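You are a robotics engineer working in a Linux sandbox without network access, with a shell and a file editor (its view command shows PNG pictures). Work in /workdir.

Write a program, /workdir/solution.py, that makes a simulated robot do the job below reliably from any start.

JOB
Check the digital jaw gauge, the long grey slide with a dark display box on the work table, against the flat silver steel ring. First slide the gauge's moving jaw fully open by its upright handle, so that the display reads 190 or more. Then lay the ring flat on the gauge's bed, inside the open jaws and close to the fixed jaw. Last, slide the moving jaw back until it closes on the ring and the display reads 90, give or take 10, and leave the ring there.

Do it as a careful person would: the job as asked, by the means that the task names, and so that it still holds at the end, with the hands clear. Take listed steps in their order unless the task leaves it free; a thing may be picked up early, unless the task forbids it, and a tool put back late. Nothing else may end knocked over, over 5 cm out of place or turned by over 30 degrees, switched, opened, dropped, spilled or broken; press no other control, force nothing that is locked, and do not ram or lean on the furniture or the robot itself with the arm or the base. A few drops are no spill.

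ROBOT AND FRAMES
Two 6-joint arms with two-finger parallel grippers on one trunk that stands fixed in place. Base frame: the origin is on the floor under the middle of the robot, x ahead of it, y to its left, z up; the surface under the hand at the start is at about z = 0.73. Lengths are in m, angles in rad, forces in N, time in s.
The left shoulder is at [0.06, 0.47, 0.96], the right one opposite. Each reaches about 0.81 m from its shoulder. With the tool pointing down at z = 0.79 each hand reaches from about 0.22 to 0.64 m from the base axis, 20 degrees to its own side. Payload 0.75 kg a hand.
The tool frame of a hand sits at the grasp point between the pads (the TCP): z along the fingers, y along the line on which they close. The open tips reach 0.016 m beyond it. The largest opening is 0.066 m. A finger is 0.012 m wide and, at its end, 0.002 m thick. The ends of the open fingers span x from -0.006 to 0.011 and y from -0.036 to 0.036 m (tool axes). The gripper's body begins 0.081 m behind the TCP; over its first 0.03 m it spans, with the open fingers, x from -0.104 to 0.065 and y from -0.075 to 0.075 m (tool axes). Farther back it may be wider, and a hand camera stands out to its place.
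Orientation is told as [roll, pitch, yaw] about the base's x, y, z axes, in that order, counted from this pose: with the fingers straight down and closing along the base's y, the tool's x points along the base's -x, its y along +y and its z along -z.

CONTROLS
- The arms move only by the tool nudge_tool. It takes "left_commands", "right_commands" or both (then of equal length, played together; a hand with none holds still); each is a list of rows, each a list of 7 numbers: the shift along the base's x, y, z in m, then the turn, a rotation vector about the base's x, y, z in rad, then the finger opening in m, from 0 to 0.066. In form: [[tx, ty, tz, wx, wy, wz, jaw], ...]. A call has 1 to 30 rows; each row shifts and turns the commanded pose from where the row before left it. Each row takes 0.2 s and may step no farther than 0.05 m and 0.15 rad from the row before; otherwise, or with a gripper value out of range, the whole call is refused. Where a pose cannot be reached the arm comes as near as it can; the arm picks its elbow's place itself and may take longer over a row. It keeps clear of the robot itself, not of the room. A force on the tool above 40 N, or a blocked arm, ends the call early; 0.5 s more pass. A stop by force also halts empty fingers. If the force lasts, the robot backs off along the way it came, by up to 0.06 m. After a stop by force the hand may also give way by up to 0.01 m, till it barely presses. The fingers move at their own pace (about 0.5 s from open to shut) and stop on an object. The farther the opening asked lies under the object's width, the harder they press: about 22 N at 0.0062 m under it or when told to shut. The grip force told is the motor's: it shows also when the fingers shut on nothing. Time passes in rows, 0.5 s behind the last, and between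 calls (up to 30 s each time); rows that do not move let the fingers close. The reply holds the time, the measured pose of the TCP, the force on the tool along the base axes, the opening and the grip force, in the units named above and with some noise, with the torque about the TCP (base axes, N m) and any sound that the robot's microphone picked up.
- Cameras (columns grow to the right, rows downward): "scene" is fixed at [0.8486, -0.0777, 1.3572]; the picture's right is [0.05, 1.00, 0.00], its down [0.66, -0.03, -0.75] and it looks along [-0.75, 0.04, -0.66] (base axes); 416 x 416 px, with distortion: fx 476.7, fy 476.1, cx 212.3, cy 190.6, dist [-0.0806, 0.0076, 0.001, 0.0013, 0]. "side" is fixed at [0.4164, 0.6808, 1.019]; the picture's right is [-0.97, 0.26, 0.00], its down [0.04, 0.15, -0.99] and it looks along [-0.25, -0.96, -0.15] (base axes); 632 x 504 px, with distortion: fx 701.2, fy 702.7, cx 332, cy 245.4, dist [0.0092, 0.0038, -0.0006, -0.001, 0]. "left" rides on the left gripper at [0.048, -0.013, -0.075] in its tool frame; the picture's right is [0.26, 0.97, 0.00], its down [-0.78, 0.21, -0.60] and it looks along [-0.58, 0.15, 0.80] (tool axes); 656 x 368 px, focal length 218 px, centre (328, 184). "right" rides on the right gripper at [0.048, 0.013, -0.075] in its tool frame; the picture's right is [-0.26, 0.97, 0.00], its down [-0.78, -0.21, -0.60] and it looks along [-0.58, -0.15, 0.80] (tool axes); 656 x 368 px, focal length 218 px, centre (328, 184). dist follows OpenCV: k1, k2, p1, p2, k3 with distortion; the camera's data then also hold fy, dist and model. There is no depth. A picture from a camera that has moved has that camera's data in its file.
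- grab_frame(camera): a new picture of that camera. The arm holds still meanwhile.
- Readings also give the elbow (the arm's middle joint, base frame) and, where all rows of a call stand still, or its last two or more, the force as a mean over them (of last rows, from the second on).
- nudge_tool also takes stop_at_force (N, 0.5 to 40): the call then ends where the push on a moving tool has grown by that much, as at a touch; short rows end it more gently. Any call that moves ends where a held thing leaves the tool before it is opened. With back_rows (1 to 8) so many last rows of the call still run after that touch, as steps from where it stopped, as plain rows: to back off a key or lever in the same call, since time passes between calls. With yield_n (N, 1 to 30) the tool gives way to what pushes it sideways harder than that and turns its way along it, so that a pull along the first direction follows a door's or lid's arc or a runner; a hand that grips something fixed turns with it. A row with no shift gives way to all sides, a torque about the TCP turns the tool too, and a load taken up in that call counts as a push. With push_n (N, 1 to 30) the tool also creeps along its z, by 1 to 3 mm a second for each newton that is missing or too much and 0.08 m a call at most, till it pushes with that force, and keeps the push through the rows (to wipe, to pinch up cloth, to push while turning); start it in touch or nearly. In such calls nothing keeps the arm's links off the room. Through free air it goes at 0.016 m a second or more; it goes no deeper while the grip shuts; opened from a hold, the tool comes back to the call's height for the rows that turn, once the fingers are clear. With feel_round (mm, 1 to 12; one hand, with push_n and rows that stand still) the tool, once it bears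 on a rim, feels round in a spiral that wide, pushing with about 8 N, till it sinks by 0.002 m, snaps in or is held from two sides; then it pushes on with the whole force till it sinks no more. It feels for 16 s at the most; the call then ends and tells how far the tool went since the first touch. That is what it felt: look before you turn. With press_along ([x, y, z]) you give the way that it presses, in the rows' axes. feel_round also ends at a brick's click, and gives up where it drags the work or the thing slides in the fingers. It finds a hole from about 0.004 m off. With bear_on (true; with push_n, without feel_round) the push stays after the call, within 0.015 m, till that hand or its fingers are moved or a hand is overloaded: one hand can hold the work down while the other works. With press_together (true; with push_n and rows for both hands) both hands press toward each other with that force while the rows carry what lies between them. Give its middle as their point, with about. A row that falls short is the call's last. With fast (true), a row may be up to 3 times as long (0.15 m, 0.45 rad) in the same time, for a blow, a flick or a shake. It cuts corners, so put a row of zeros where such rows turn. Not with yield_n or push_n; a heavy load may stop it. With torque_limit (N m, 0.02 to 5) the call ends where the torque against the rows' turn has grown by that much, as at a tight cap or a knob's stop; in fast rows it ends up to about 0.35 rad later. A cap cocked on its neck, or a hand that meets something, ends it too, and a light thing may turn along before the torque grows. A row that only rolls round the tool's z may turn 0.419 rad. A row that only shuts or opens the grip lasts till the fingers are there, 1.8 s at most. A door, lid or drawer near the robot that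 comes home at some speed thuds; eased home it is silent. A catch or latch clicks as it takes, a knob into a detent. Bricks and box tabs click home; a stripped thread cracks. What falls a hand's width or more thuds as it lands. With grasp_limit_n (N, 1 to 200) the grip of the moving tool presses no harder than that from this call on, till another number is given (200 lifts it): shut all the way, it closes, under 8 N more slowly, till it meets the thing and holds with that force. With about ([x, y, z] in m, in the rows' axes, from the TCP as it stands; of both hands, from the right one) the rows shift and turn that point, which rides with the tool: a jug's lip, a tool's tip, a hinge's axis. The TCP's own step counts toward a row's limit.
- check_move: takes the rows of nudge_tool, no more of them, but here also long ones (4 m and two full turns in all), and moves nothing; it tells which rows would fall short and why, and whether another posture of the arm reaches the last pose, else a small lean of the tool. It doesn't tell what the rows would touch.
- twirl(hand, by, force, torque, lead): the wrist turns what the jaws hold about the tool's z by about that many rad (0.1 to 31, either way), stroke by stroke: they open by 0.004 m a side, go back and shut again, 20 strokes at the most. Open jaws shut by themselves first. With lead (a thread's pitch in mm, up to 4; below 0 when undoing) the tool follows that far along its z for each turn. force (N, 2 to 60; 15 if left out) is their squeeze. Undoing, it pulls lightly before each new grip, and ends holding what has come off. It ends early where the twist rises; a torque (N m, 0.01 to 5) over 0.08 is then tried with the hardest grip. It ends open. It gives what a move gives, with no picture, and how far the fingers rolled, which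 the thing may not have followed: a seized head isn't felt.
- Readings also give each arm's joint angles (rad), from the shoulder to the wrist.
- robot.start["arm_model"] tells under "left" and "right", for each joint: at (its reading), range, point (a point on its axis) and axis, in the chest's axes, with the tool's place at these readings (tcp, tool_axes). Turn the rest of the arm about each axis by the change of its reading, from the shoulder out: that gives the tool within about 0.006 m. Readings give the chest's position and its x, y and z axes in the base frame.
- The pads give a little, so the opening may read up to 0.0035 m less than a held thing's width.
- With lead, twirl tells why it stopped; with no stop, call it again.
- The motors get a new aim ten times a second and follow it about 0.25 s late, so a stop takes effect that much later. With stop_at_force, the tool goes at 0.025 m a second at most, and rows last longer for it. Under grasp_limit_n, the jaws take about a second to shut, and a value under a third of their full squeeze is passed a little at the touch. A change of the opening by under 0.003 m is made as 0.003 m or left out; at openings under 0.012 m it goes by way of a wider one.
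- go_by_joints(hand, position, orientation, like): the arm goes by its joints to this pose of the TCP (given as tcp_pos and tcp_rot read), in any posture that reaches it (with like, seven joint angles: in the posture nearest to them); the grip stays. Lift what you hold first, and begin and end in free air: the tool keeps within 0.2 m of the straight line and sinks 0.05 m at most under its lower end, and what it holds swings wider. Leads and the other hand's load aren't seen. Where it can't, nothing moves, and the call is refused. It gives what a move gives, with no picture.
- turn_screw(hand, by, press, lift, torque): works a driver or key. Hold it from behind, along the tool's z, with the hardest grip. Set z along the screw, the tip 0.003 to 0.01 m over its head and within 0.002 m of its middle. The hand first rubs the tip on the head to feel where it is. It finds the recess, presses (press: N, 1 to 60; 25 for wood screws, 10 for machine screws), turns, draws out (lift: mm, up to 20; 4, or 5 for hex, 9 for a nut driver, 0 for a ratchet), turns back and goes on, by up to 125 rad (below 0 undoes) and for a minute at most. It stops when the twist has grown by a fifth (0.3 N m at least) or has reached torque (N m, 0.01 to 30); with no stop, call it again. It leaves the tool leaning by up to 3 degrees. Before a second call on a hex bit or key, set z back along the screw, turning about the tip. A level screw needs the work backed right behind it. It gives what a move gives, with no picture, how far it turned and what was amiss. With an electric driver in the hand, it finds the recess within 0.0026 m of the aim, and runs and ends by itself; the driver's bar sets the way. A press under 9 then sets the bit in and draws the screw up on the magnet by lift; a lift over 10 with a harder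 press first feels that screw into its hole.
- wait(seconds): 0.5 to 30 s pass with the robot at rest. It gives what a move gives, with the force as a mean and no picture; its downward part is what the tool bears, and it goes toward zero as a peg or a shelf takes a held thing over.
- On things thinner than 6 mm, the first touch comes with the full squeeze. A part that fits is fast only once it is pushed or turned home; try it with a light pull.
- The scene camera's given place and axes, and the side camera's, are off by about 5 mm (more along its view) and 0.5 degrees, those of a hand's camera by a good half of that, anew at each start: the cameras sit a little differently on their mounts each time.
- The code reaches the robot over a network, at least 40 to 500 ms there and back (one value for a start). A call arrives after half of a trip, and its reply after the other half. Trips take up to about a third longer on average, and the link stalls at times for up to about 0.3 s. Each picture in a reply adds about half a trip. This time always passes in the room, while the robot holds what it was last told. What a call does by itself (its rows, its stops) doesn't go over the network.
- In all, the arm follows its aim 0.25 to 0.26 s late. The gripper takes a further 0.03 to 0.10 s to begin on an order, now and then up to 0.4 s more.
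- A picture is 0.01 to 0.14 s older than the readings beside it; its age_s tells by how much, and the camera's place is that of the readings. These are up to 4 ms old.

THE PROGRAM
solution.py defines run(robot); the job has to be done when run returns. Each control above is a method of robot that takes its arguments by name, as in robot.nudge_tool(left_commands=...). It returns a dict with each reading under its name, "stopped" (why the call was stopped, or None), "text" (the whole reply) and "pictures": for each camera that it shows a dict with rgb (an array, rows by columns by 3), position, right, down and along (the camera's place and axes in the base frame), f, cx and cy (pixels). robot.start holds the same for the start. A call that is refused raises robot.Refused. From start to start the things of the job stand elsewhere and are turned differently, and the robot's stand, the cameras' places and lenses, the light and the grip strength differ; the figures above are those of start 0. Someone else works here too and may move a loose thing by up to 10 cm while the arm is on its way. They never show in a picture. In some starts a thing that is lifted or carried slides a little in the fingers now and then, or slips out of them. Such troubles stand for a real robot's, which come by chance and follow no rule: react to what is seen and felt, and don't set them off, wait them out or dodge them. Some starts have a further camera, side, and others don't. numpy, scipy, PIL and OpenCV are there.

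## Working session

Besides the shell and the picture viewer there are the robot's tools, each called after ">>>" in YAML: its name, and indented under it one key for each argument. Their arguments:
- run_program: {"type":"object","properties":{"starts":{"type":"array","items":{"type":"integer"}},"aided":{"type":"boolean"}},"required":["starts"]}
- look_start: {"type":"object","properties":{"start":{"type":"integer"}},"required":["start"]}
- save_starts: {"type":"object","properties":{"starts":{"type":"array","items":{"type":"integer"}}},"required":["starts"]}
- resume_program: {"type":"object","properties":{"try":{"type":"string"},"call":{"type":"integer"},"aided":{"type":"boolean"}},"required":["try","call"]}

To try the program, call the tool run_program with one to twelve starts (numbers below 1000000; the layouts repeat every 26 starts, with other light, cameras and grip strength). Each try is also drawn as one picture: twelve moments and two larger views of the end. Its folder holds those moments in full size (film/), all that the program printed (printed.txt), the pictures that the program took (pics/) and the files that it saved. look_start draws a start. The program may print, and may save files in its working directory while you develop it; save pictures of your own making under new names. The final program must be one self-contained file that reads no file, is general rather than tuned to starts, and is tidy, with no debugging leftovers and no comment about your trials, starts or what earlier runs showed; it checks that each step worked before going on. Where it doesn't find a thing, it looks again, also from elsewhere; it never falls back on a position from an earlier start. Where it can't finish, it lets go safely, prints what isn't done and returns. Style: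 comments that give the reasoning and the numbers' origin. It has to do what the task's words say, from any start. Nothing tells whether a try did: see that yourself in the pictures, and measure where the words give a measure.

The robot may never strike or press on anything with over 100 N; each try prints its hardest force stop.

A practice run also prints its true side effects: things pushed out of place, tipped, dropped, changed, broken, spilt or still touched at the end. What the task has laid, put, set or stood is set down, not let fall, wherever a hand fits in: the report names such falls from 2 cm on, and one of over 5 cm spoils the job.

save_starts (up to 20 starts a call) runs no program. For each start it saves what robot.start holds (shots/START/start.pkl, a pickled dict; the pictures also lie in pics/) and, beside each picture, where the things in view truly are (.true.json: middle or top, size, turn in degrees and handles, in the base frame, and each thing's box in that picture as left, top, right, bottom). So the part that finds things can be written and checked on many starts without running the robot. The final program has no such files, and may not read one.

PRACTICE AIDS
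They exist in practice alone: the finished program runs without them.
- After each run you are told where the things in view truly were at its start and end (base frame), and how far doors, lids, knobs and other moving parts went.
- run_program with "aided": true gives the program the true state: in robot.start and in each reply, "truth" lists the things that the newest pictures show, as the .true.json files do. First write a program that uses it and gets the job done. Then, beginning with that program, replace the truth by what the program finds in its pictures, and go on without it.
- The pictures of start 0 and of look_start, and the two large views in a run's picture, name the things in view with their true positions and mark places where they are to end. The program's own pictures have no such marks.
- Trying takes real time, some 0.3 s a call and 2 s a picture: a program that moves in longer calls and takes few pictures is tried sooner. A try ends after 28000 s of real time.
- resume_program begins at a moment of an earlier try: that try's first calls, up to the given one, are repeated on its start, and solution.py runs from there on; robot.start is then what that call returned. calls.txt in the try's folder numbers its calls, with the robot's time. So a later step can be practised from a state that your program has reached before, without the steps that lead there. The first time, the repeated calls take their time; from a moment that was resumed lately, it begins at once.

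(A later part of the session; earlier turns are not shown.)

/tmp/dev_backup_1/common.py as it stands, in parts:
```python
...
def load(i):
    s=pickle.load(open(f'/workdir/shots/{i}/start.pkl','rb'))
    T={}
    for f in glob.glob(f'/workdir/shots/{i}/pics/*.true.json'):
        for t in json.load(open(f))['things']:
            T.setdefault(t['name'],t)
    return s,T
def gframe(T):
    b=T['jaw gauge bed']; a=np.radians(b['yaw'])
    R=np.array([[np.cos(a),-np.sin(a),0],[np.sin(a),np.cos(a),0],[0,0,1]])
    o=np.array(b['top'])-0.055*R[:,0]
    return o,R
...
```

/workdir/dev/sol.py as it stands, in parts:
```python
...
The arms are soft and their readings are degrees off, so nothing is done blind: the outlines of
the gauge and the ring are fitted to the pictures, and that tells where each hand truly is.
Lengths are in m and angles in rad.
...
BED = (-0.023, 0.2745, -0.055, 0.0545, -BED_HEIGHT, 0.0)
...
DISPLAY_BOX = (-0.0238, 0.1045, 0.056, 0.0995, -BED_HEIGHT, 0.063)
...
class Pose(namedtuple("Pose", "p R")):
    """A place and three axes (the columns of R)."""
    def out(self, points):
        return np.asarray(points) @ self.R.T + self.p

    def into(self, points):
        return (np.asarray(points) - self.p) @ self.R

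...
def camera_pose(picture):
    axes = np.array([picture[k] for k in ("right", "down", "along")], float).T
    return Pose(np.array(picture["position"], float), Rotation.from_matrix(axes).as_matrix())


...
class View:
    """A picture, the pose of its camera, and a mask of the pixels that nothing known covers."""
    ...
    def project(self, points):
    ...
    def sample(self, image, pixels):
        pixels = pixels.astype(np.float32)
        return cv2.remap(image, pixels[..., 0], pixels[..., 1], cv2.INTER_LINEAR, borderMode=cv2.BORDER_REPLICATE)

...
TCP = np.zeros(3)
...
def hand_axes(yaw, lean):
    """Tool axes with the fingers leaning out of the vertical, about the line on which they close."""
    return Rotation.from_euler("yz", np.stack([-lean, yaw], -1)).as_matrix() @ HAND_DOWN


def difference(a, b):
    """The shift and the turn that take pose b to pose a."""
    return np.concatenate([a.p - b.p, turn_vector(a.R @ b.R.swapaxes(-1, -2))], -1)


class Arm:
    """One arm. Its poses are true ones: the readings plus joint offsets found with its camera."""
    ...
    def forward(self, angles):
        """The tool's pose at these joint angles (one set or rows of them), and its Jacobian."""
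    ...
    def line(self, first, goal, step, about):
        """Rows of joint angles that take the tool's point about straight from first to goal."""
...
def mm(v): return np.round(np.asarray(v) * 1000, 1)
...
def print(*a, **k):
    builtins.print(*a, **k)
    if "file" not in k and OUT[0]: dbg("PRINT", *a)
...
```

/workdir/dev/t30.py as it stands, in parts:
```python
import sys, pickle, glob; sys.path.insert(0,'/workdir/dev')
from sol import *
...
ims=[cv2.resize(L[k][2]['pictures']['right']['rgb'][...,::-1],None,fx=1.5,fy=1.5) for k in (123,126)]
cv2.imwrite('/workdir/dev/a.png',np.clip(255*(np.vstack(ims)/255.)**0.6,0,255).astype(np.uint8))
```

```bash
cd /workdir && sed -e 's/  */ /g' runs/028_start138/dbg.txt | grep -vE "go_by|follow|grab_frame|register|offsets|survey gap" | awk '$1>60' | grep -vE "option [0-9.]+ own [0-9.]+ .* False" | cut -c1-175 | head -90
```

```text
 61.1 #41 left [0.4064, 0.1297, 0.829] F [11.9, -15.1, -9.1] w 0.0273 32.5
 61.1 leg ask 14.9 moved 14.9 gap 189.4 trail 1.3 TRUE ring [146.8 157.4 -4. ] tilt 0 gap 192.1
 62.9 #43 left [0.404, 0.138, 0.8292] F [21.0, -25.6, -15.8] w 0.0273 31.9
 62.9 leg ask 13.5 moved 8.0 gap 197.4 trail -0.1 TRUE ring [146.8 157.4 -4. ] tilt 0 gap 200.0
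 64.4 #45 left [0.404, 0.1379, 0.8289] F [-2.6, 5.6, -1.4] w 0.0267 31.9 stopped in row 3 (left hand): the force on the tool passed its limit at 40 N (the readings are from af
 64.4 PRINT Looking again, since stopped in row 3 (left hand): the force on the tool passed its limit at 40 N (the readings are from after the stop); the commanded pose is now
 65.4 #46 left [0.4039, 0.1378, 0.829] F [0.2, 3.1, -12.4] w 0.0267 32.2
 66.6 #47 left [0.4049, 0.1374, 0.8313] F [2.7, -2.2, -8.3] w 0.0515 0.2
 69.0 #48 left [0.3918, 0.1358, 0.887] F [9.8, -11.4, -5.8] w 0.0515 0.1
 70.2 #49 left [0.3782, 0.1341, 0.9418] F [2.0, -1.5, -9.2] w 0.0515 0.2
 73.4 #50 left [0.2977, 0.4737, 1.0412] F [2.9, -1.7, -8.0] w 0.0657 0.1
 75.0 survey ring q 0.97 [147.8 158.2 -3.9] [0.2716 0.0402 0.7481] tilt [9.6 6.4] gap 200.2 TRUE ring [146.8 157.4 -4. ] tilt 0 gap 200.0
 75.0 option 5.8 own 5.8 left -1 True [55. -2. 18.] lean -10 yaw -0 -> -0
 75.0 option 5.8 own 5.8 left -1 True [55. -2. 18.] lean -10 yaw -0 -> -0
 88.7 #54 left [0.2364, 0.0765, 0.9258] F [-3.7, 14.0, -1.7] w 0.0446 0.0
 88.7 ring q 0.94 [147.8 158.4 -2.4] tilt [ 2.8 -4.8] moved [-0.1 -0.1 1.6] TRUE ring [146.8 157.4 -4. ] tilt 0 gap 200.0
 91.4 #56 left [0.2459, 0.0687, 0.8334] F [0.0, -1.5, 6.2] w 0.0446 0.0
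 91.4 ring q 0.87 [147.7 154.1 -3.5] tilt [6.2 3.7] moved [4.2 0.8 0.5] TRUE ring [146.8 157.4 -4. ] tilt 0 gap 200.0
 91.4 stage 0.09 miss [-5.2 -1.6 -0.6] 10.9
 93.2 #58 left [0.2592, 0.0714, 0.7843] F [-5.5, 11.3, 5.5] w 0.0446 0.1
 93.2 ring q 0.02 [150.3 151.8 -0.9] tilt [-17.8 -7.3] moved [5.8 3.9 3.1] TRUE ring [180.7 237.8 -4. ] tilt 0 gap 200.0
 93.2 ring q 0.02 [143. 143. 11.6] tilt [ 52.8 -77.1] moved [16. -1.3 15.6] TRUE ring [180.7 237.8 -4. ] tilt 0 gap 200.0
 93.2 PRINT Looking again, since the ring is not where it was
 96.0 #60 left [0.2527, 0.0688, 0.8327] F [1.2, -1.9, -8.4] w 0.0446 0.1
 97.7 #61 left [0.2374, 0.0691, 0.9311] F [0.8, -0.4, -8.7] w 0.0446 0.1
 101.3 #62 left [0.3029, 0.4717, 1.0431] F [-8.7, -1.6, -7.8] w 0.0657 0.1
 101.3 survey ring q 0.65 [181.9 236.2 -2. ] [0.1879 0.056 0.75 ] tilt [-7.5 2.3] gap 200.2 TRUE ring [180.7 237.8 -4. ] tilt 0 gap 200.0
 101.3 option 14.6 own 14.6 left -1 True [55. -2. 18.] lean -25 yaw -160 -> -70
 101.3 option 14.6 own 14.6 left -1 True [55. -2. 18.] lean -25 yaw -160 -> -70
 124.5 #64 left [0.2831, 0.2108, 0.9649] F [-8.4, 7.9, -3.6] w 0.0446 0.0
 128.1 #65 left [0.2713, 0.0707, 0.9199] F [-10.8, 16.8, -0.9] w 0.0446 0.0
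 128.1 ring q 0.66 [176. 241.6 -1. ] tilt [10.2 21.3] moved [-2.2 -6.3 3. ] TRUE ring [180.7 237.8 -4. ] tilt 0 gap 200.0
 131.0 #67 left [0.2256, 0.0771, 0.8271] F [1.8, -1.5, 5.4] w 0.0446 0.1
 131.0 ring q 0.74 [180.4 237.6 -3.9] tilt [8.3 6.4] moved [ 0.7 -1.1 0.1] TRUE ring [180.7 237.8 -4. ] tilt 0 gap 200.0
 131.0 stage 0.09 miss [-0.2 -2. 1.8] 11.2
 132.9 #69 left [0.2061, 0.0831, 0.7802] F [2.0, -2.1, 5.7] w 0.0446 0.2
 132.9 ring q 0.69 [181.1 238. -3.3] tilt [ 0.2 -4.9] moved [ 0.2 -0.5 0.7] TRUE ring [180.7 237.8 -4. ] tilt 0 gap 200.0
 132.9 stage 0.04 miss [ 0.9 0.4 -0.7] 2.7
 135.0 #71 left [0.1936, 0.085, 0.7534] F [3.0, -2.7, 5.1] w 0.0446 0.1
 135.0 PRINT Looking again, since the left arm has fallen short
 137.4 #72 left [0.2117, 0.0789, 0.7957] F [0.2, -0.7, -8.5] w 0.0446 0.0
 139.4 #73 left [0.2708, 0.0673, 0.9243] F [-11.3, 15.7, -2.5] w 0.0446 0.1
 146.1 #74 left [0.3047, 0.4665, 1.0495] F [-6.5, -2.0, -6.7] w 0.0657 0.1
 146.8 #75 left [0.3048, 0.4668, 1.0497] F [-5.9, -1.1, -6.9] w 0.0657 0.1
 147.6 survey ring q 0.65 [181.9 236.2 -2. ] [0.188 0.0561 0.75 ] tilt [-8.8 2.9] gap 200.2 TRUE ring [180.7 237.8 -4. ] tilt 0 gap 200.0
 147.6 option 16.1 own 16.1 left -1 True [55. -2. 18.] lean -25 yaw -140 -> -70
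 147.6 option 16.1 own 16.1 left -1 True [55. -2. 18.] lean -25 yaw -140 -> -70
 168.9 #78 left [0.2763, 0.0833, 0.9252] F [-10.9, 14.8, -2.0] w 0.0446 0.1
 168.9 ring q 0.59 [182.1 237.9 -3.1] tilt [3.9 8.5] moved [0. 0.4 0.9] TRUE ring [180.7 237.8 -4. ] tilt 0 gap 200.0
 171.8 #80 left [0.2219, 0.0908, 0.823] F [2.9, -1.9, 5.4] w 0.0446 0.1
 171.8 ring q 0.49 [177.6 237.7 -4.9] tilt [11.8 6. ] moved [ 1.2 -3.9 -0.9] TRUE ring [180.7 237.8 -4. ] tilt 0 gap 200.0
 171.8 ring q 0.50 [177.6 237.6 -4.9] tilt [45. 3.] moved [ 1.3 -4. -0.9] TRUE ring [180.7 237.8 -4. ] tilt 0 gap 200.0
 171.8 PRINT Looking again, since the ring is not where it was
 174.8 #82 left [0.2413, 0.0889, 0.8643] F [-0.5, -0.4, -8.6] w 0.0446 0.0
 176.2 #83 left [0.2709, 0.0878, 0.9264] F [0.2, -1.1, -9.2] w 0.0446 0.0
 179.8 #84 left [0.2985, 0.4658, 1.0488] F [3.1, -1.3, -8.0] w 0.0657 0.1
 179.8 survey ring q 0.65 [181.9 236.2 -2. ] [0.188 0.056 0.75 ] tilt [-9.9 1.8] gap 200.2 TRUE ring [180.7 237.8 -4. ] tilt 0 gap 200.0
 179.8 option 15.9 own 15.9 left -1 True [55. -2. 18.] lean -25 yaw -140 -> -70
 179.8 option 15.9 own 15.9 left -1 True [55. -2. 18.] lean -25 yaw -140 -> -70
 203.5 #86 left [0.2749, 0.1427, 0.9487] F [-8.3, 9.4, -2.9] w 0.0446 0.1
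 206.4 #87 left [0.2681, 0.0325, 0.9141] F [-11.0, 16.0, -1.7] w 0.0446 0.1
 207.4 #88 left [0.268, 0.0311, 0.9188] F [-1.3, 0.9, -6.6] w 0.0446 0.1
 207.4 ring q 0.65 [180.8 235.7 -5.6] tilt [11.2 -0.3] moved [ 2.4 -0.4 -1.6] TRUE ring [180.7 237.8 -4. ] tilt 0 gap 200.0
 210.2 #90 left [0.2276, 0.0257, 0.8214] F [2.1, -1.6, 5.5] w 0.0446 0.1
 210.2 ring q 0.79 [179.7 238.2 -3.3] tilt [-0.5 1.8] moved [ 0.2 -2. 0.7] TRUE ring [180.7 237.8 -4. ] tilt 0 gap 200.0
 210.2 stage 0.09 miss [ 1.2 1.9 -4. ] 6.1
 212.1 #92 left [0.2059, 0.0209, 0.7808] F [2.0, -2.2, 5.5] w 0.0446 0.0
 212.1 ring q 0.62 [180.9 237.6 -3.3] tilt [-2.3 -6.1] moved [ 0.5 -0.7 0.7] TRUE ring [180.7 237.8 -4. ] tilt 0 gap 200.0
 212.1 stage 0.04 miss [0.3 0.9 0. ] 6.2
 214.4 #94 left [0.1924, 0.0171, 0.7501] F [2.7, -1.7, 5.4] w 0.0446 0.0
 214.4 ring q 0.69 [181.3 237.9 -4.5] tilt [-0.8 -0.3] moved [ 0.2 -0.4 -0.5] TRUE ring [180.7 237.8 -4. ] tilt 0 gap 200.0
 214.4 stage 0.006 miss [ 0.7 -0.4 0.1] 3.4
 215.7 #96 left [0.1897, 0.0192, 0.7439] F [-5.3, 12.6, 7.4] w 0.0446 0.1
 215.7 PRINT Looking again, since the left arm has fallen short
 218.1 #97 left [0.2114, 0.0198, 0.7822] F [-2.2, 0.3, -9.3] w 0.0446 0.0
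 220.1 #98 left [0.2799, 0.0262, 0.9231] F [0.1, -0.8, -8.9] w 0.0446 0.1
 226.8 #99 left [0.3001, 0.3559, 1.0272] F [4.1, -3.0, -5.3] w 0.0657 0.1
 229.5 #100 left [0.3052, 0.4685, 1.0536] F [-8.7, 0.1, -6.6] w 0.0657 0.1
 230.3 survey ring q 0.66 [182. 236.2 -2. ] [0.1879 0.0561 0.75 ] tilt [-9.1 1.7] gap 200.2 TRUE ring [180.7 237.8 -4. ] tilt 0 gap 200.0
 230.3 option 17.4 own 17.4 left -1 True [55. -2. 18.] lean -25 yaw -140 -> -70
 230.3 option 17.4 own 17.4 left -1 True [55. -2. 18.] lean -25 yaw -140 -> -70
 250.4 #103 left [0.2572, 0.0835, 0.9241] F [-9.3, 14.2, -1.6] w 0.0446 0.0
 250.4 ring q 0.56 [182.2 237.5 -3.1] tilt [4.2 4.3] moved [0.4 0.6 0.9] TRUE ring [180.7 237.8 -4. ] tilt 0 gap 200.0
 253.3 #105 left [0.2155, 0.0878, 0.8279] F [2.8, -1.8, 5.8] w 0.0446 0.1
 253.3 ring q 0.46 [179.2 237.4 -4.7] tilt [14. 0.2] moved [ 1.2 -2.4 -0.7] TRUE ring [180.7 237.8 -4. ] tilt 0 gap 200.0
 253.3 ring q 0.47 [179. 237.2 -4.6] tilt [59.5 -3.6] moved [ 1.4 -2.5 -0.6] TRUE ring [180.7 237.8 -4. ] tilt 0 gap 200.0
 253.3 PRINT Looking again, since the ring is not where it was
 256.1 #107 left [0.2312, 0.0883, 0.8703] F [-1.1, -0.3, -8.8] w 0.0446 0.1
 257.3 #108 left [0.253, 0.0888, 0.9269] F [-0.4, -0.4, -7.6] w 0.0446 0.1
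 260.9 #109 left [0.3004, 0.4655, 1.0495] F [3.4, -1.8, -7.4] w 0.0657 0.0
```

View /workdir/runs/028_start138/film.png

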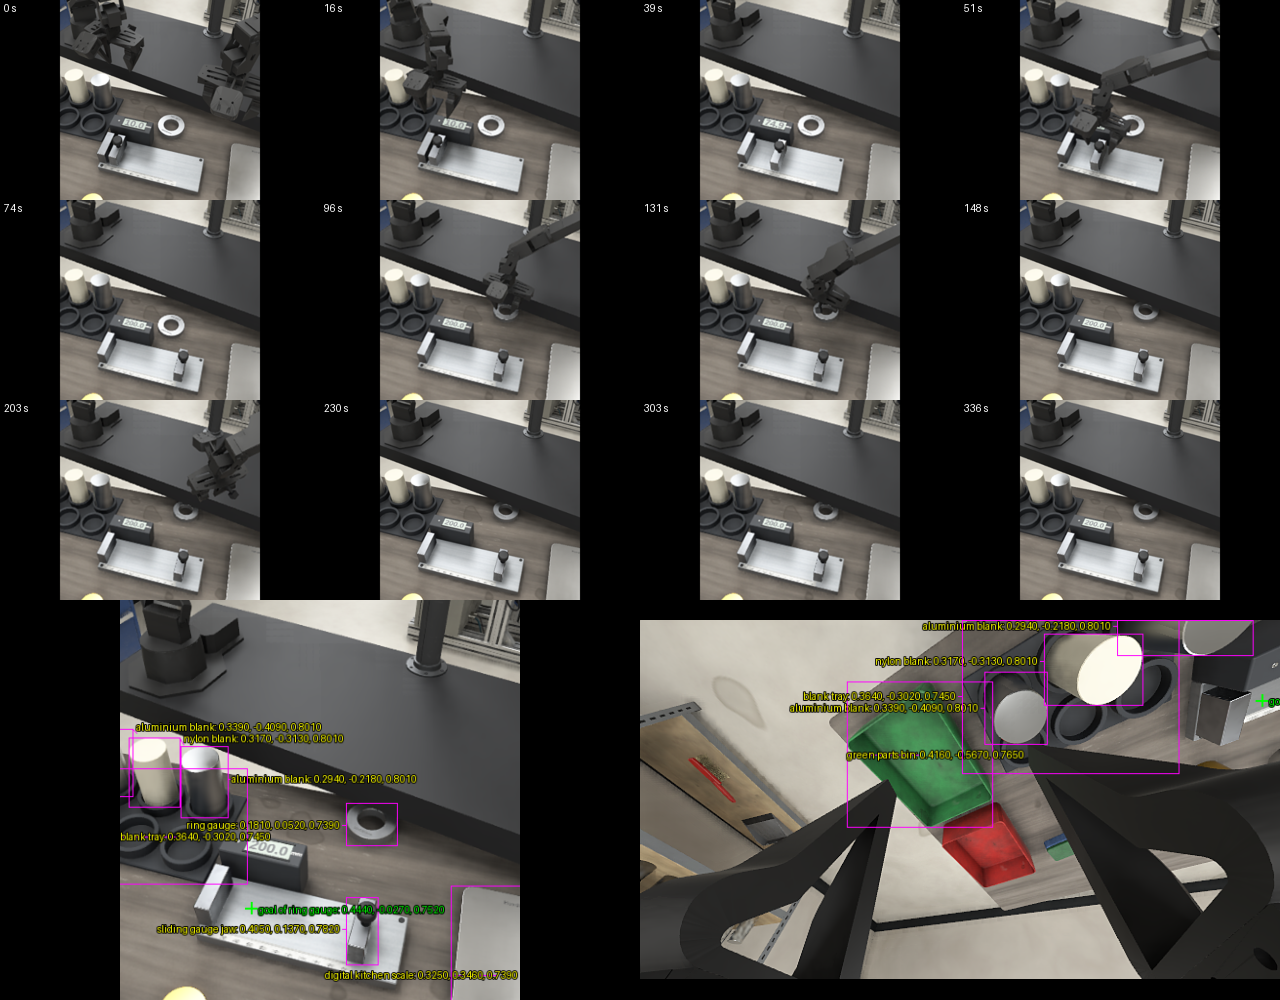

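```bash
cd /workdir && cat > dev/t31.py <<'E'
import pickle,glob,numpy as np
np.set_printoptions(suppress=True,precision=3,linewidth=200)
seen={}
for f in sorted(glob.glob('/workdir/runs/*/log.pkl')):
    n=int(f.split('start')[1].split('/')[0])
    L=pickle.load(open(f,'rb')); last=None; w={'left':.066,'right':.066}; gripped=False; bed=None; full=False
    for c,kw,rep in L:
        for h in w:
            if h+'_width' in rep:
                w[h]=rep[h+'_width']
                if 0.014<w[h]<0.023: gripped=True
        for t in rep.get('truth') or []:
            if t['name']=='jaw gauge bed': bed=t
            if t['name']=='ring gauge':
                p=np.array(t['centre'])
                if last is not None and not gripped and np.linalg.norm(p-last)>0.015: seen.setdefault(n,[]).append((last[:2],p[:2],f.split('/')[-2]))
                last=p
    if gripped and last is not None: seen.setdefault(n,[])
print(len(seen),'starts;',sum(bool(v) for v in seen.values()),'with a move')
for n,v in sorted(seen.items()):
    for a,b,f in v: print(n,n%26,a,'->',b,'d',(b-a),'%.3f'%np.linalg.norm(b-a),'dir %.0f'%np.degrees(np.arctan2(*(b-a)[::-1])),f)
E
python3 dev/t31.py
```

```text
65 starts; 13 with a move
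2 2 [ 0.304 -0.074] -> [ 0.309 -0.005] d [0.005 0.069] 0.069 dir 86 021_start2
7 7 [ 0.276 -0.038] -> [ 0.286 -0.098] d [ 0.01 -0.06] 0.061 dir -81 021_start7
8 8 [0.267 0.037] -> [0.207 0.023] d [-0.06  -0.014] 0.062 dir -167 023_start8
36 10 [ 0.244 -0.061] -> [ 0.288 -0.114] d [ 0.044 -0.053] 0.069 dir -50 020_start36
42 16 [0.316 0.004] -> [ 0.312 -0.067] d [-0.004 -0.071] 0.071 dir -93 018_start42
45 19 [0.287 0.035] -> [ 0.32  -0.057] d [ 0.033 -0.092] 0.098 dir -70 027_start45
48 22 [ 0.245 -0.008] -> [0.232 0.065] d [-0.013  0.073] 0.074 dir 100 020_start48
67 15 [ 0.294 -0.151] -> [ 0.312 -0.205] d [ 0.018 -0.054] 0.057 dir -72 022_start67
117 13 [ 0.222 -0.045] -> [ 0.265 -0.1  ] d [ 0.043 -0.055] 0.070 dir -52 027_start117
117 13 [ 0.265 -0.1  ] -> [ 0.277 -0.116] d [ 0.012 -0.016] 0.020 dir -53 027_start117
130 0 [0.234 0.041] -> [0.248 0.093] d [0.014 0.052] 0.054 dir 75 028_start130
130 0 [0.248 0.093] -> [0.252 0.109] d [0.004 0.016] 0.016 dir 76 028_start130
135 5 [0.221 0.237] -> [0.207 0.306] d [-0.014  0.069] 0.070 dir 101 028_start135
138 8 [0.267 0.037] -> [0.181 0.052] d [-0.086  0.015] 0.087 dir 170 028_start138
154 24 [0.27  0.062] -> [0.22  0.077] d [-0.05   0.015] 0.052 dir 163 028_start154
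```

```bash
cd /workdir && cat dev/common.py | head -30; export OMP_NUM_THREADS=1; cat > dev/t32.py <<'E'
import sys; sys.path.insert(0,'/workdir/dev')
from common import load,gframe
from sol import *
tiles=[]
for i in (20,12,8):
    s,T=load(i); o,A=gframe(T); g=Pose(o,A)
    pic=s['pictures']['scene']; v=View(pic,camera_pose(pic))
    u,w=np.meshgrid(np.arange(-0.25,0.55,0.001),np.arange(0.42,-0.05,-0.001))
    im=v.sample(pic['rgb'],v.project(g.out(np.stack([u,w,0*u-0.022],-1))))[...,::-1].copy()
    im=np.clip(255*(im/255.)**0.6,0,255).astype(np.uint8)
    for vv in (0.1,0.2,0.3,0.4):
        y=int(round((0.42-vv)*1000)); cv2.line(im,(0,y),(30,y),(0,255,0)); cv2.line(im,(330,y),(350,y),(0,255,0)); cv2.putText(im,str(vv),(32,y),0,0.4,(0,255,0))
    tiles.append(im)
cv2.imwrite('/workdir/dev/a.png',np.vstack(tiles))
for i in range(26):
    s,T=load(i); o,A=gframe(T); c=np.array(T['ring gauge']['centre']); print(i,o[:2].round(3),c[:2],mm(Pose(o,A).into(c))[:2],end=' | ' if i%2==0 else '\n')
E
python3 dev/t32.py
```

```text
import pickle, json, numpy as np, cv2, glob, os
def load(i):
    s=pickle.load(open(f'/workdir/shots/{i}/start.pkl','rb'))
    T={}
    for f in glob.glob(f'/workdir/shots/{i}/pics/*.true.json'):
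        for t in json.load(open(f))['things']:
            T.setdefault(t['name'],t)
    return s,T
def gframe(T):
    b=T['jaw gauge bed']; a=np.radians(b['yaw'])
    R=np.array([[np.cos(a),-np.sin(a),0],[np.sin(a),np.cos(a),0],[0,0,1]])
    o=np.array(b['top'])-0.055*R[:,0]
    return o,R
def proj(p,P):
    P=np.atleast_2d(P)-p['position']
    x=P@p['right'];y=P@p['down'];z=P@p['along']
    x=x/z;y=y/z
    if 'dist' in p:
        k1,k2,p1,p2,k3=p['dist']; r=x*x+y*y; g=1+k1*r+k2*r*r+k3*r**3
        x,y=x*g+2*p1*x*y+p2*(r+2*x*x), y*g+p1*(r+2*y*y)+2*p2*x*y
    return np.c_[p['f']*x+p['cx'],p.get('fy',p['f'])*y+p['cy']]
def ray(p,uv):
    K=np.array([[p['f'],0,p['cx']],[0,p.get('fy',p['f']),p['cy']],[0,0,1]])
    n=cv2.undistortPoints(np.array(uv,float).reshape(-1,1,2),K,np.array(p.get('dist',[0]*5),float)).reshape(-1,2)
    return n[:,:1]*p['right']+n[:,1:]*p['down']+p['along']
def box(u0,u1,v0,v1,z0,z1):
    c=np.array([[u,v,z] for u in(u0,u1) for v in (v0,v1) for z in (z0,z1)])
    return [(c[a],c[b]) for a in range(8) for b in range(a) if bin(a^b).count('1')==1]
0 [ 0.453 -0.121] [0.234 0.041] [206.8 177.4] | 1 [ 0.553 -0.271] [ 0.313 -0.145] [176.4 206. ]
2 [ 0.503 -0.171] [ 0.304 -0.074] [139.  172.5] | 3 [ 0.503 -0.171] [ 0.274 -0.126] [ 95.  213.5]
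4 [ 0.553 -0.271] [ 0.299 -0.12 ] [204. 214.] | 5 [0.477 0.306] [0.221 0.237] [180.3 193.9]
6 [ 0.453 -0.071] [0.273 0.02 ] [128.8 155.4] | 7 [ 0.553 -0.171] [ 0.276 -0.038] [191.6 240.4]
8 [ 0.453 -0.071] [0.267 0.037] [146.8 157.4] | 9 [ 0.553 -0.171] [ 0.304 -0.012] [210.6 207.3]
10 [ 0.503 -0.121] [ 0.244 -0.061] [116.4 239.3] | 11 [ 0.553 -0.171] [ 0.305 -0.086] [138.3 223. ]
12 [ 0.503 -0.121] [ 0.311 -0.013] [148.1 163.2] | 13 [ 0.503 -0.171] [ 0.222 -0.045] [185.7 245.9]
14 [ 0.503 -0.221] [ 0.252 -0.099] [175.  217.6] | 15 [ 0.553 -0.271] [ 0.294 -0.151] [174.9 225.8]
16 [ 0.503 -0.121] [0.316 0.004] [163.5 154.5] | 17 [ 0.453 -0.071] [ 0.241 -0.004] [112.7 191.9]
18 [ 0.553 -0.171] [ 0.329 -0.129] [ 91.  209.3] | 19 [ 0.503 -0.071] [0.287 0.035] [151.6 187.1]
20 [ 0.553 -0.121] [ 0.308 -0.026] [147.4 217.8] | 21 [ 0.553 -0.171] [ 0.301 -0.042] [182.1 217. ]
22 [ 0.453 -0.121] [ 0.245 -0.008] [156.6 177.7] | 23 [ 0.453 -0.121] [ 0.253 -0.032] [131.4 175.3]
24 [ 0.453 -0.121] [0.27  0.062] [219.2 137.6] | 25 [ 0.503 -0.221] [ 0.268 -0.159] [113.  215.5]
```

View /workdir/dev/a.png

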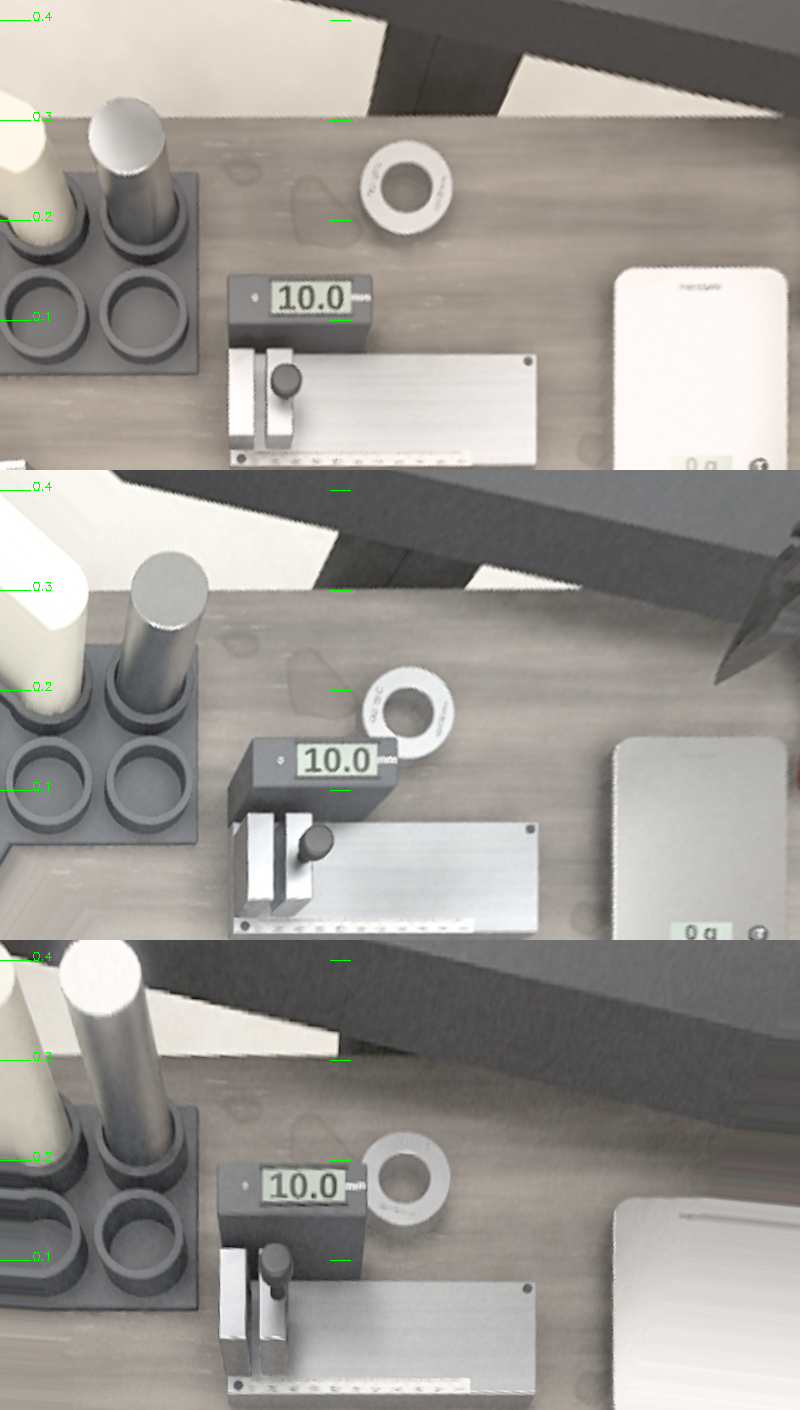

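```bash
cd /workdir && cat > dev/t33.py <<'E'
import sys; sys.path.insert(0,'/workdir/dev')
from common import load,gframe
from sol import *
rng=np.random.default_rng(0); xs=[]; U=[]
boxes=[BED,DISPLAY_BOX,(-0.4,-0.05,0.04,0.245),(0.365,0.54,-0.1,0.15)]
for i in range(26):
    s,T=load(i); o,A=gframe(T); g=Pose(o,A); c=g.into(np.array(T['ring gauge']['centre']))
    a=rng.uniform(0,2*np.pi,20000); r=rng.uniform(0.05,0.1,20000); P=c+np.c_[r*np.cos(a),r*np.sin(a),0*a]
    ok=P[:,1]<0.255
    for b in boxes: ok&=np.hypot(np.maximum(0,np.maximum(b[0]-P[:,0],P[:,0]-b[1])),np.maximum(0,np.maximum(b[2]-P[:,1],P[:,1]-b[3])))>0.05
    x=g.out(P[ok][:2000])[:,0]; xs.append(x)
    if x.min()<0.2: print(i,'min %.3f'%x.min(),[round((x<t).mean(),2) for t in (0.16,0.17,0.18,0.19,0.2,0.21)])
x=np.concatenate(xs); print([(t,round((x<t).mean(),3)) for t in (0.15,0.16,0.17,0.18,0.19,0.2,0.21,0.22)])
E
python3 dev/t33.py
```

```text
0 min 0.145 [np.float64(0.03), np.float64(0.09), np.float64(0.18), np.float64(0.27), np.float64(0.34), np.float64(0.41)]
5 min 0.121 [np.float64(0.14), np.float64(0.21), np.float64(0.27), np.float64(0.31), np.float64(0.36), np.float64(0.4)]
6 min 0.173 [np.float64(0.0), np.float64(0.0), np.float64(0.02), np.float64(0.07), np.float64(0.14), np.float64(0.22)]
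8 min 0.167 [np.float64(0.0), np.float64(0.0), np.float64(0.04), np.float64(0.1), np.float64(0.18), np.float64(0.29)]
13 min 0.192 [np.float64(0.0), np.float64(0.0), np.float64(0.0), np.float64(0.0), np.float64(0.02), np.float64(0.06)]
14 min 0.197 [np.float64(0.0), np.float64(0.0), np.float64(0.0), np.float64(0.0), np.float64(0.0), np.float64(0.04)]
17 min 0.165 [np.float64(0.0), np.float64(0.01), np.float64(0.06), np.float64(0.16), np.float64(0.25), np.float64(0.35)]
22 min 0.157 [np.float64(0.0), np.float64(0.04), np.float64(0.11), np.float64(0.21), np.float64(0.32), np.float64(0.39)]
23 min 0.163 [np.float64(0.0), np.float64(0.01), np.float64(0.05), np.float64(0.13), np.float64(0.23), np.float64(0.33)]
24 min 0.171 [np.float64(0.0), np.float64(0.0), np.float64(0.03), np.float64(0.09), np.float64(0.17), np.float64(0.27)]
[(0.15, np.float64(0.003)), (0.16, np.float64(0.007)), (0.17, np.float64(0.014)), (0.18, np.float64(0.029)), (0.19, np.float64(0.052)), (0.2, np.float64(0.078)), (0.21, np.float64(0.106)), (0.22, np.float64(0.141))]
```

```bash
cd /workdir && cat > dev/e3.py <<'E'

def run(robot):
    import re
    arms=[]; arm=Arm(robot,'left',arms); res=[]
    here=arm.forward(arm.angles)[0]
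    first=True
    for opening,z in ((0.045,0.745),(0.032,0.755),(0.0,0.755)):
        for yaw,leans in ((180,(0,-10,-20,-30,-40,-50)),(-160,(-20,-30,-40)),(160,(-20,-30,-40)),(-140,(-20,-30,-40)),(140,(-30,)),(-120,(-30,)),(-90,(0,-20,20)),(0,(-20,-10,0,10,20,30,40,50)),(20,(20,30,40)),(-20,(20,30,40)),(40,(30,)),(-40,(30,))):
            for lean in leans:
                axes=hand_axes(np.radians(float(yaw)),np.radians(float(lean)))
                x0=0.30 if (abs(yaw)<=90 and lean<=0) or yaw==-90 or lean==0 else 0.24
                goal=Pose(np.array([x0,0.05,z]),axes)
                path=arm.line(arm.angles,goal,0.12,TCP); poses=[here]+[arm.forward(q)[0] for q in path]
                rows=[[*map(float,difference(b,a)),opening] for a,b in zip(poses,poses[1:])]; n=len(rows)
                rows+=[[-0.004,0,0,0,0,0,opening]]*(30-n)
                try: t=robot.check_move(left_commands=rows)['text']
                except robot.Refused as e: t='REFUSED '+str(e)
                if first: builtins.print(t[:600]); first=False
                res.append((opening,z,yaw,lean,x0,n,t))
    pickle.dump(res,open('res.pkl','wb'))
E
cat dev/sol.py dev/e3.py > solution.py
```

```text
(no output)
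```

>>> run_program:
  starts: [8]
  aided: true

```text
start 8: the program ran to its end; ended at 11 s after 108 calls; force stops 0; side effects: none; picture: runs/029_start8/film.png
truly, at the start (base frame, m): sliding gauge jaw middle [0.449, -0.048, 0.782], slid to 0.19 (shut 0.0, open 0.2); ring gauge middle [0.267, 0.037, 0.739], turned 90.0 degrees; jaw gauge bed top [0.441, -0.017, 0.752], turned 103.0 degrees; aluminium blank middle [0.294, -0.218, 0.801], turned 90.0 degrees; nylon blank middle [0.317, -0.313, 0.801], turned 90.0 degrees; digital kitchen scale middle [0.325, 0.346, 0.739], turned 103.0 degrees; blank tray middle [0.364, -0.302, 0.745], turned 103.0 degrees; aluminium blank middle [0.339, -0.409, 0.801], turned 90.0 degrees; aluminium blank middle [0.611, 0.136, 0.793], turned 90.0 degrees; stepped pin middle [0.529, 0.353, 0.792], turned 90.0 degrees; digital kitchen scale tare button middle [0.396, 0.419, 0.749], slid to -0.0 (shut 0.0, open 0.002); stepped pin middle [0.62, 0.271, 0.792], turned 90.0 degrees; brass slug middle [0.616, -0.017, 0.75], turned 90.0 degrees; steel v-block middle [0.607, -0.286, 0.758], turned 107.0 degrees
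truly, at the end (base frame, m): sliding gauge jaw middle [0.449, -0.048, 0.782], slid to 0.19 (shut 0.0, open 0.2); ring gauge middle [0.267, 0.037, 0.739], turned 90.0 degrees; jaw gauge bed top [0.441, -0.017, 0.752], turned 103.0 degrees; aluminium blank middle [0.294, -0.218, 0.801], turned 90.0 degrees; nylon blank middle [0.317, -0.313, 0.801], turned 90.0 degrees; digital kitchen scale middle [0.325, 0.346, 0.739], turned 103.0 degrees; blank tray middle [0.364, -0.302, 0.745], turned 103.0 degrees; aluminium blank middle [0.339, -0.409, 0.801], turned 90.0 degrees; aluminium blank middle [0.611, 0.136, 0.793], turned 90.0 degrees; stepped pin middle [0.529, 0.353, 0.792], turned 90.0 degrees; digital kitchen scale tare button middle [0.396, 0.419, 0.749], slid to -0.0 (shut 0.0, open 0.002); stepped pin middle [0.62, 0.271, 0.792], turned 90.0 degrees; brass slug middle [0.616, -0.017, 0.75], turned 90.0 degrees; steel v-block middle [0.607, -0.286, 0.758], turned 107.0 degrees
truly, parts that move: sliding gauge jaw slides from 0 (shut) to 200 (open) mm: 190 at the start, 190 to 190 on the way, 190 at the end; digital kitchen scale tare button slides from 0 (shut) to 2 (open) mm: -0 at the start, -0 to -0 on the way, -0 at the end
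   0.0 mount left q 0.94 [ 2.6 -3.2 -2.3]
every row is in reach
```

```bash
cd /workdir && cat > dev/t34.py <<'E'
import sys,pickle,re,glob; sys.path.insert(0,'/workdir/dev')
from sol import *
res=pickle.load(open(glob.glob(f'/workdir/runs/{sys.argv[1]}*/res.pkl')[0],'rb'))
for r in res[:40:8]: print(r[:6],r[6][:330])
E
python3 dev/t34.py 029
```

```text
(0.045, 0.745, 180, 0, 0.3, 6) every row is in reach
(0.045, 0.745, -160, -40, 0.24, 5) left hand would fall short: row 5, 6, 7, 8, 9, 10, 11, 12, 13, 14, 15, 16, 17, 18, 19, 20, 21, 22, 23, 24, 25, 26, 27, 28, 29, 30 (row 5: the arm would meet the robot's body; short by 0.062 m and 0.559 rad; no clear posture reaches the last pose from here)
(0.045, 0.745, -120, -30, 0.24, 4) left hand would fall short: row 4, 5, 6, 7, 8, 9, 10, 11, 12, 13, 14, 15, 16, 17, 18, 19, 20, 21, 22, 23, 24, 25, 26, 27, 28, 29, 30 (row 4: the arm would meet the robot's body; short by 0.032 m and 0.227 rad; no clear posture reaches the last pose from here)
(0.045, 0.745, 0, 20, 0.24, 3) left hand would fall short: row 3, 4, 5, 6, 7, 8, 9, 10, 11, 12, 13, 14, 15, 16, 17, 18, 19, 20, 21, 22, 23, 24, 25, 26, 27, 28, 29, 30 (row 3: the arm would meet the robot's body; short by 0.038 m and 0.035 rad; no clear posture reaches the last pose from here)
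(0.045, 0.745, -20, 30, 0.24, 3) left hand would fall short: row 3, 4, 5, 6, 7, 8, 9, 10, 11, 12, 13, 14, 15, 16, 17, 18, 19, 20, 21, 22, 23, 24, 25, 26, 27, 28, 29, 30 (row 3: the arm would meet the robot's body; short by 0.05 m and 0.105 rad; no clear posture reaches the last pose from here)
```

```bash
cd /workdir; ls; ls dev; ls runs | tail -20; wc -l dev/p*.py
```

```text
dev
pics
runs
shots
solution.py
start0
a.png
b.png
build.py
clean.py
common.py
drop.py
e1.py
e2.py
e3.py
ed.py
exp.py
fing.pkl
fing.py
fing0.py
g.sh
geo.py
lib0.py
ov0.png
ov1.png
ov2.png
ov2.py
overview.py
p1_vision.py
p2_arm.py
p3_plan.py
p4_job.py
scenes.pkl
sheet.py
shim.py
sol.py
t1.py
t10.py
t11.py
t12.py
t13.py
t14.py
t15.py
t16.py
t17.py
t18.py
t19.py
t2.py
t20.py
t21.py
t22.py
t23.py
t24.py
t25.py
t26.py
t27.py
t28.py
t29.py
t3.py
t30.py
t31.py
t32.py
t33.py
t34.py
t4.py
t5.py
t6.py
t7.py
t8.py
t9.py
v1.py
025_start127
026_start117
026_start118
026_start123
027_start117
027_start118
027_start123
027_start19
027_start45
028_start130
028_start135
028_start136
028_start138
028_start143
028_start147
028_start149
028_start150
028_start154
028_start155
029_start8
  474 dev/p1_vision.py
  306 dev/p2_arm.py
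  160 dev/p3_plan.py
  366 dev/p4_job.py
 1306 total
```

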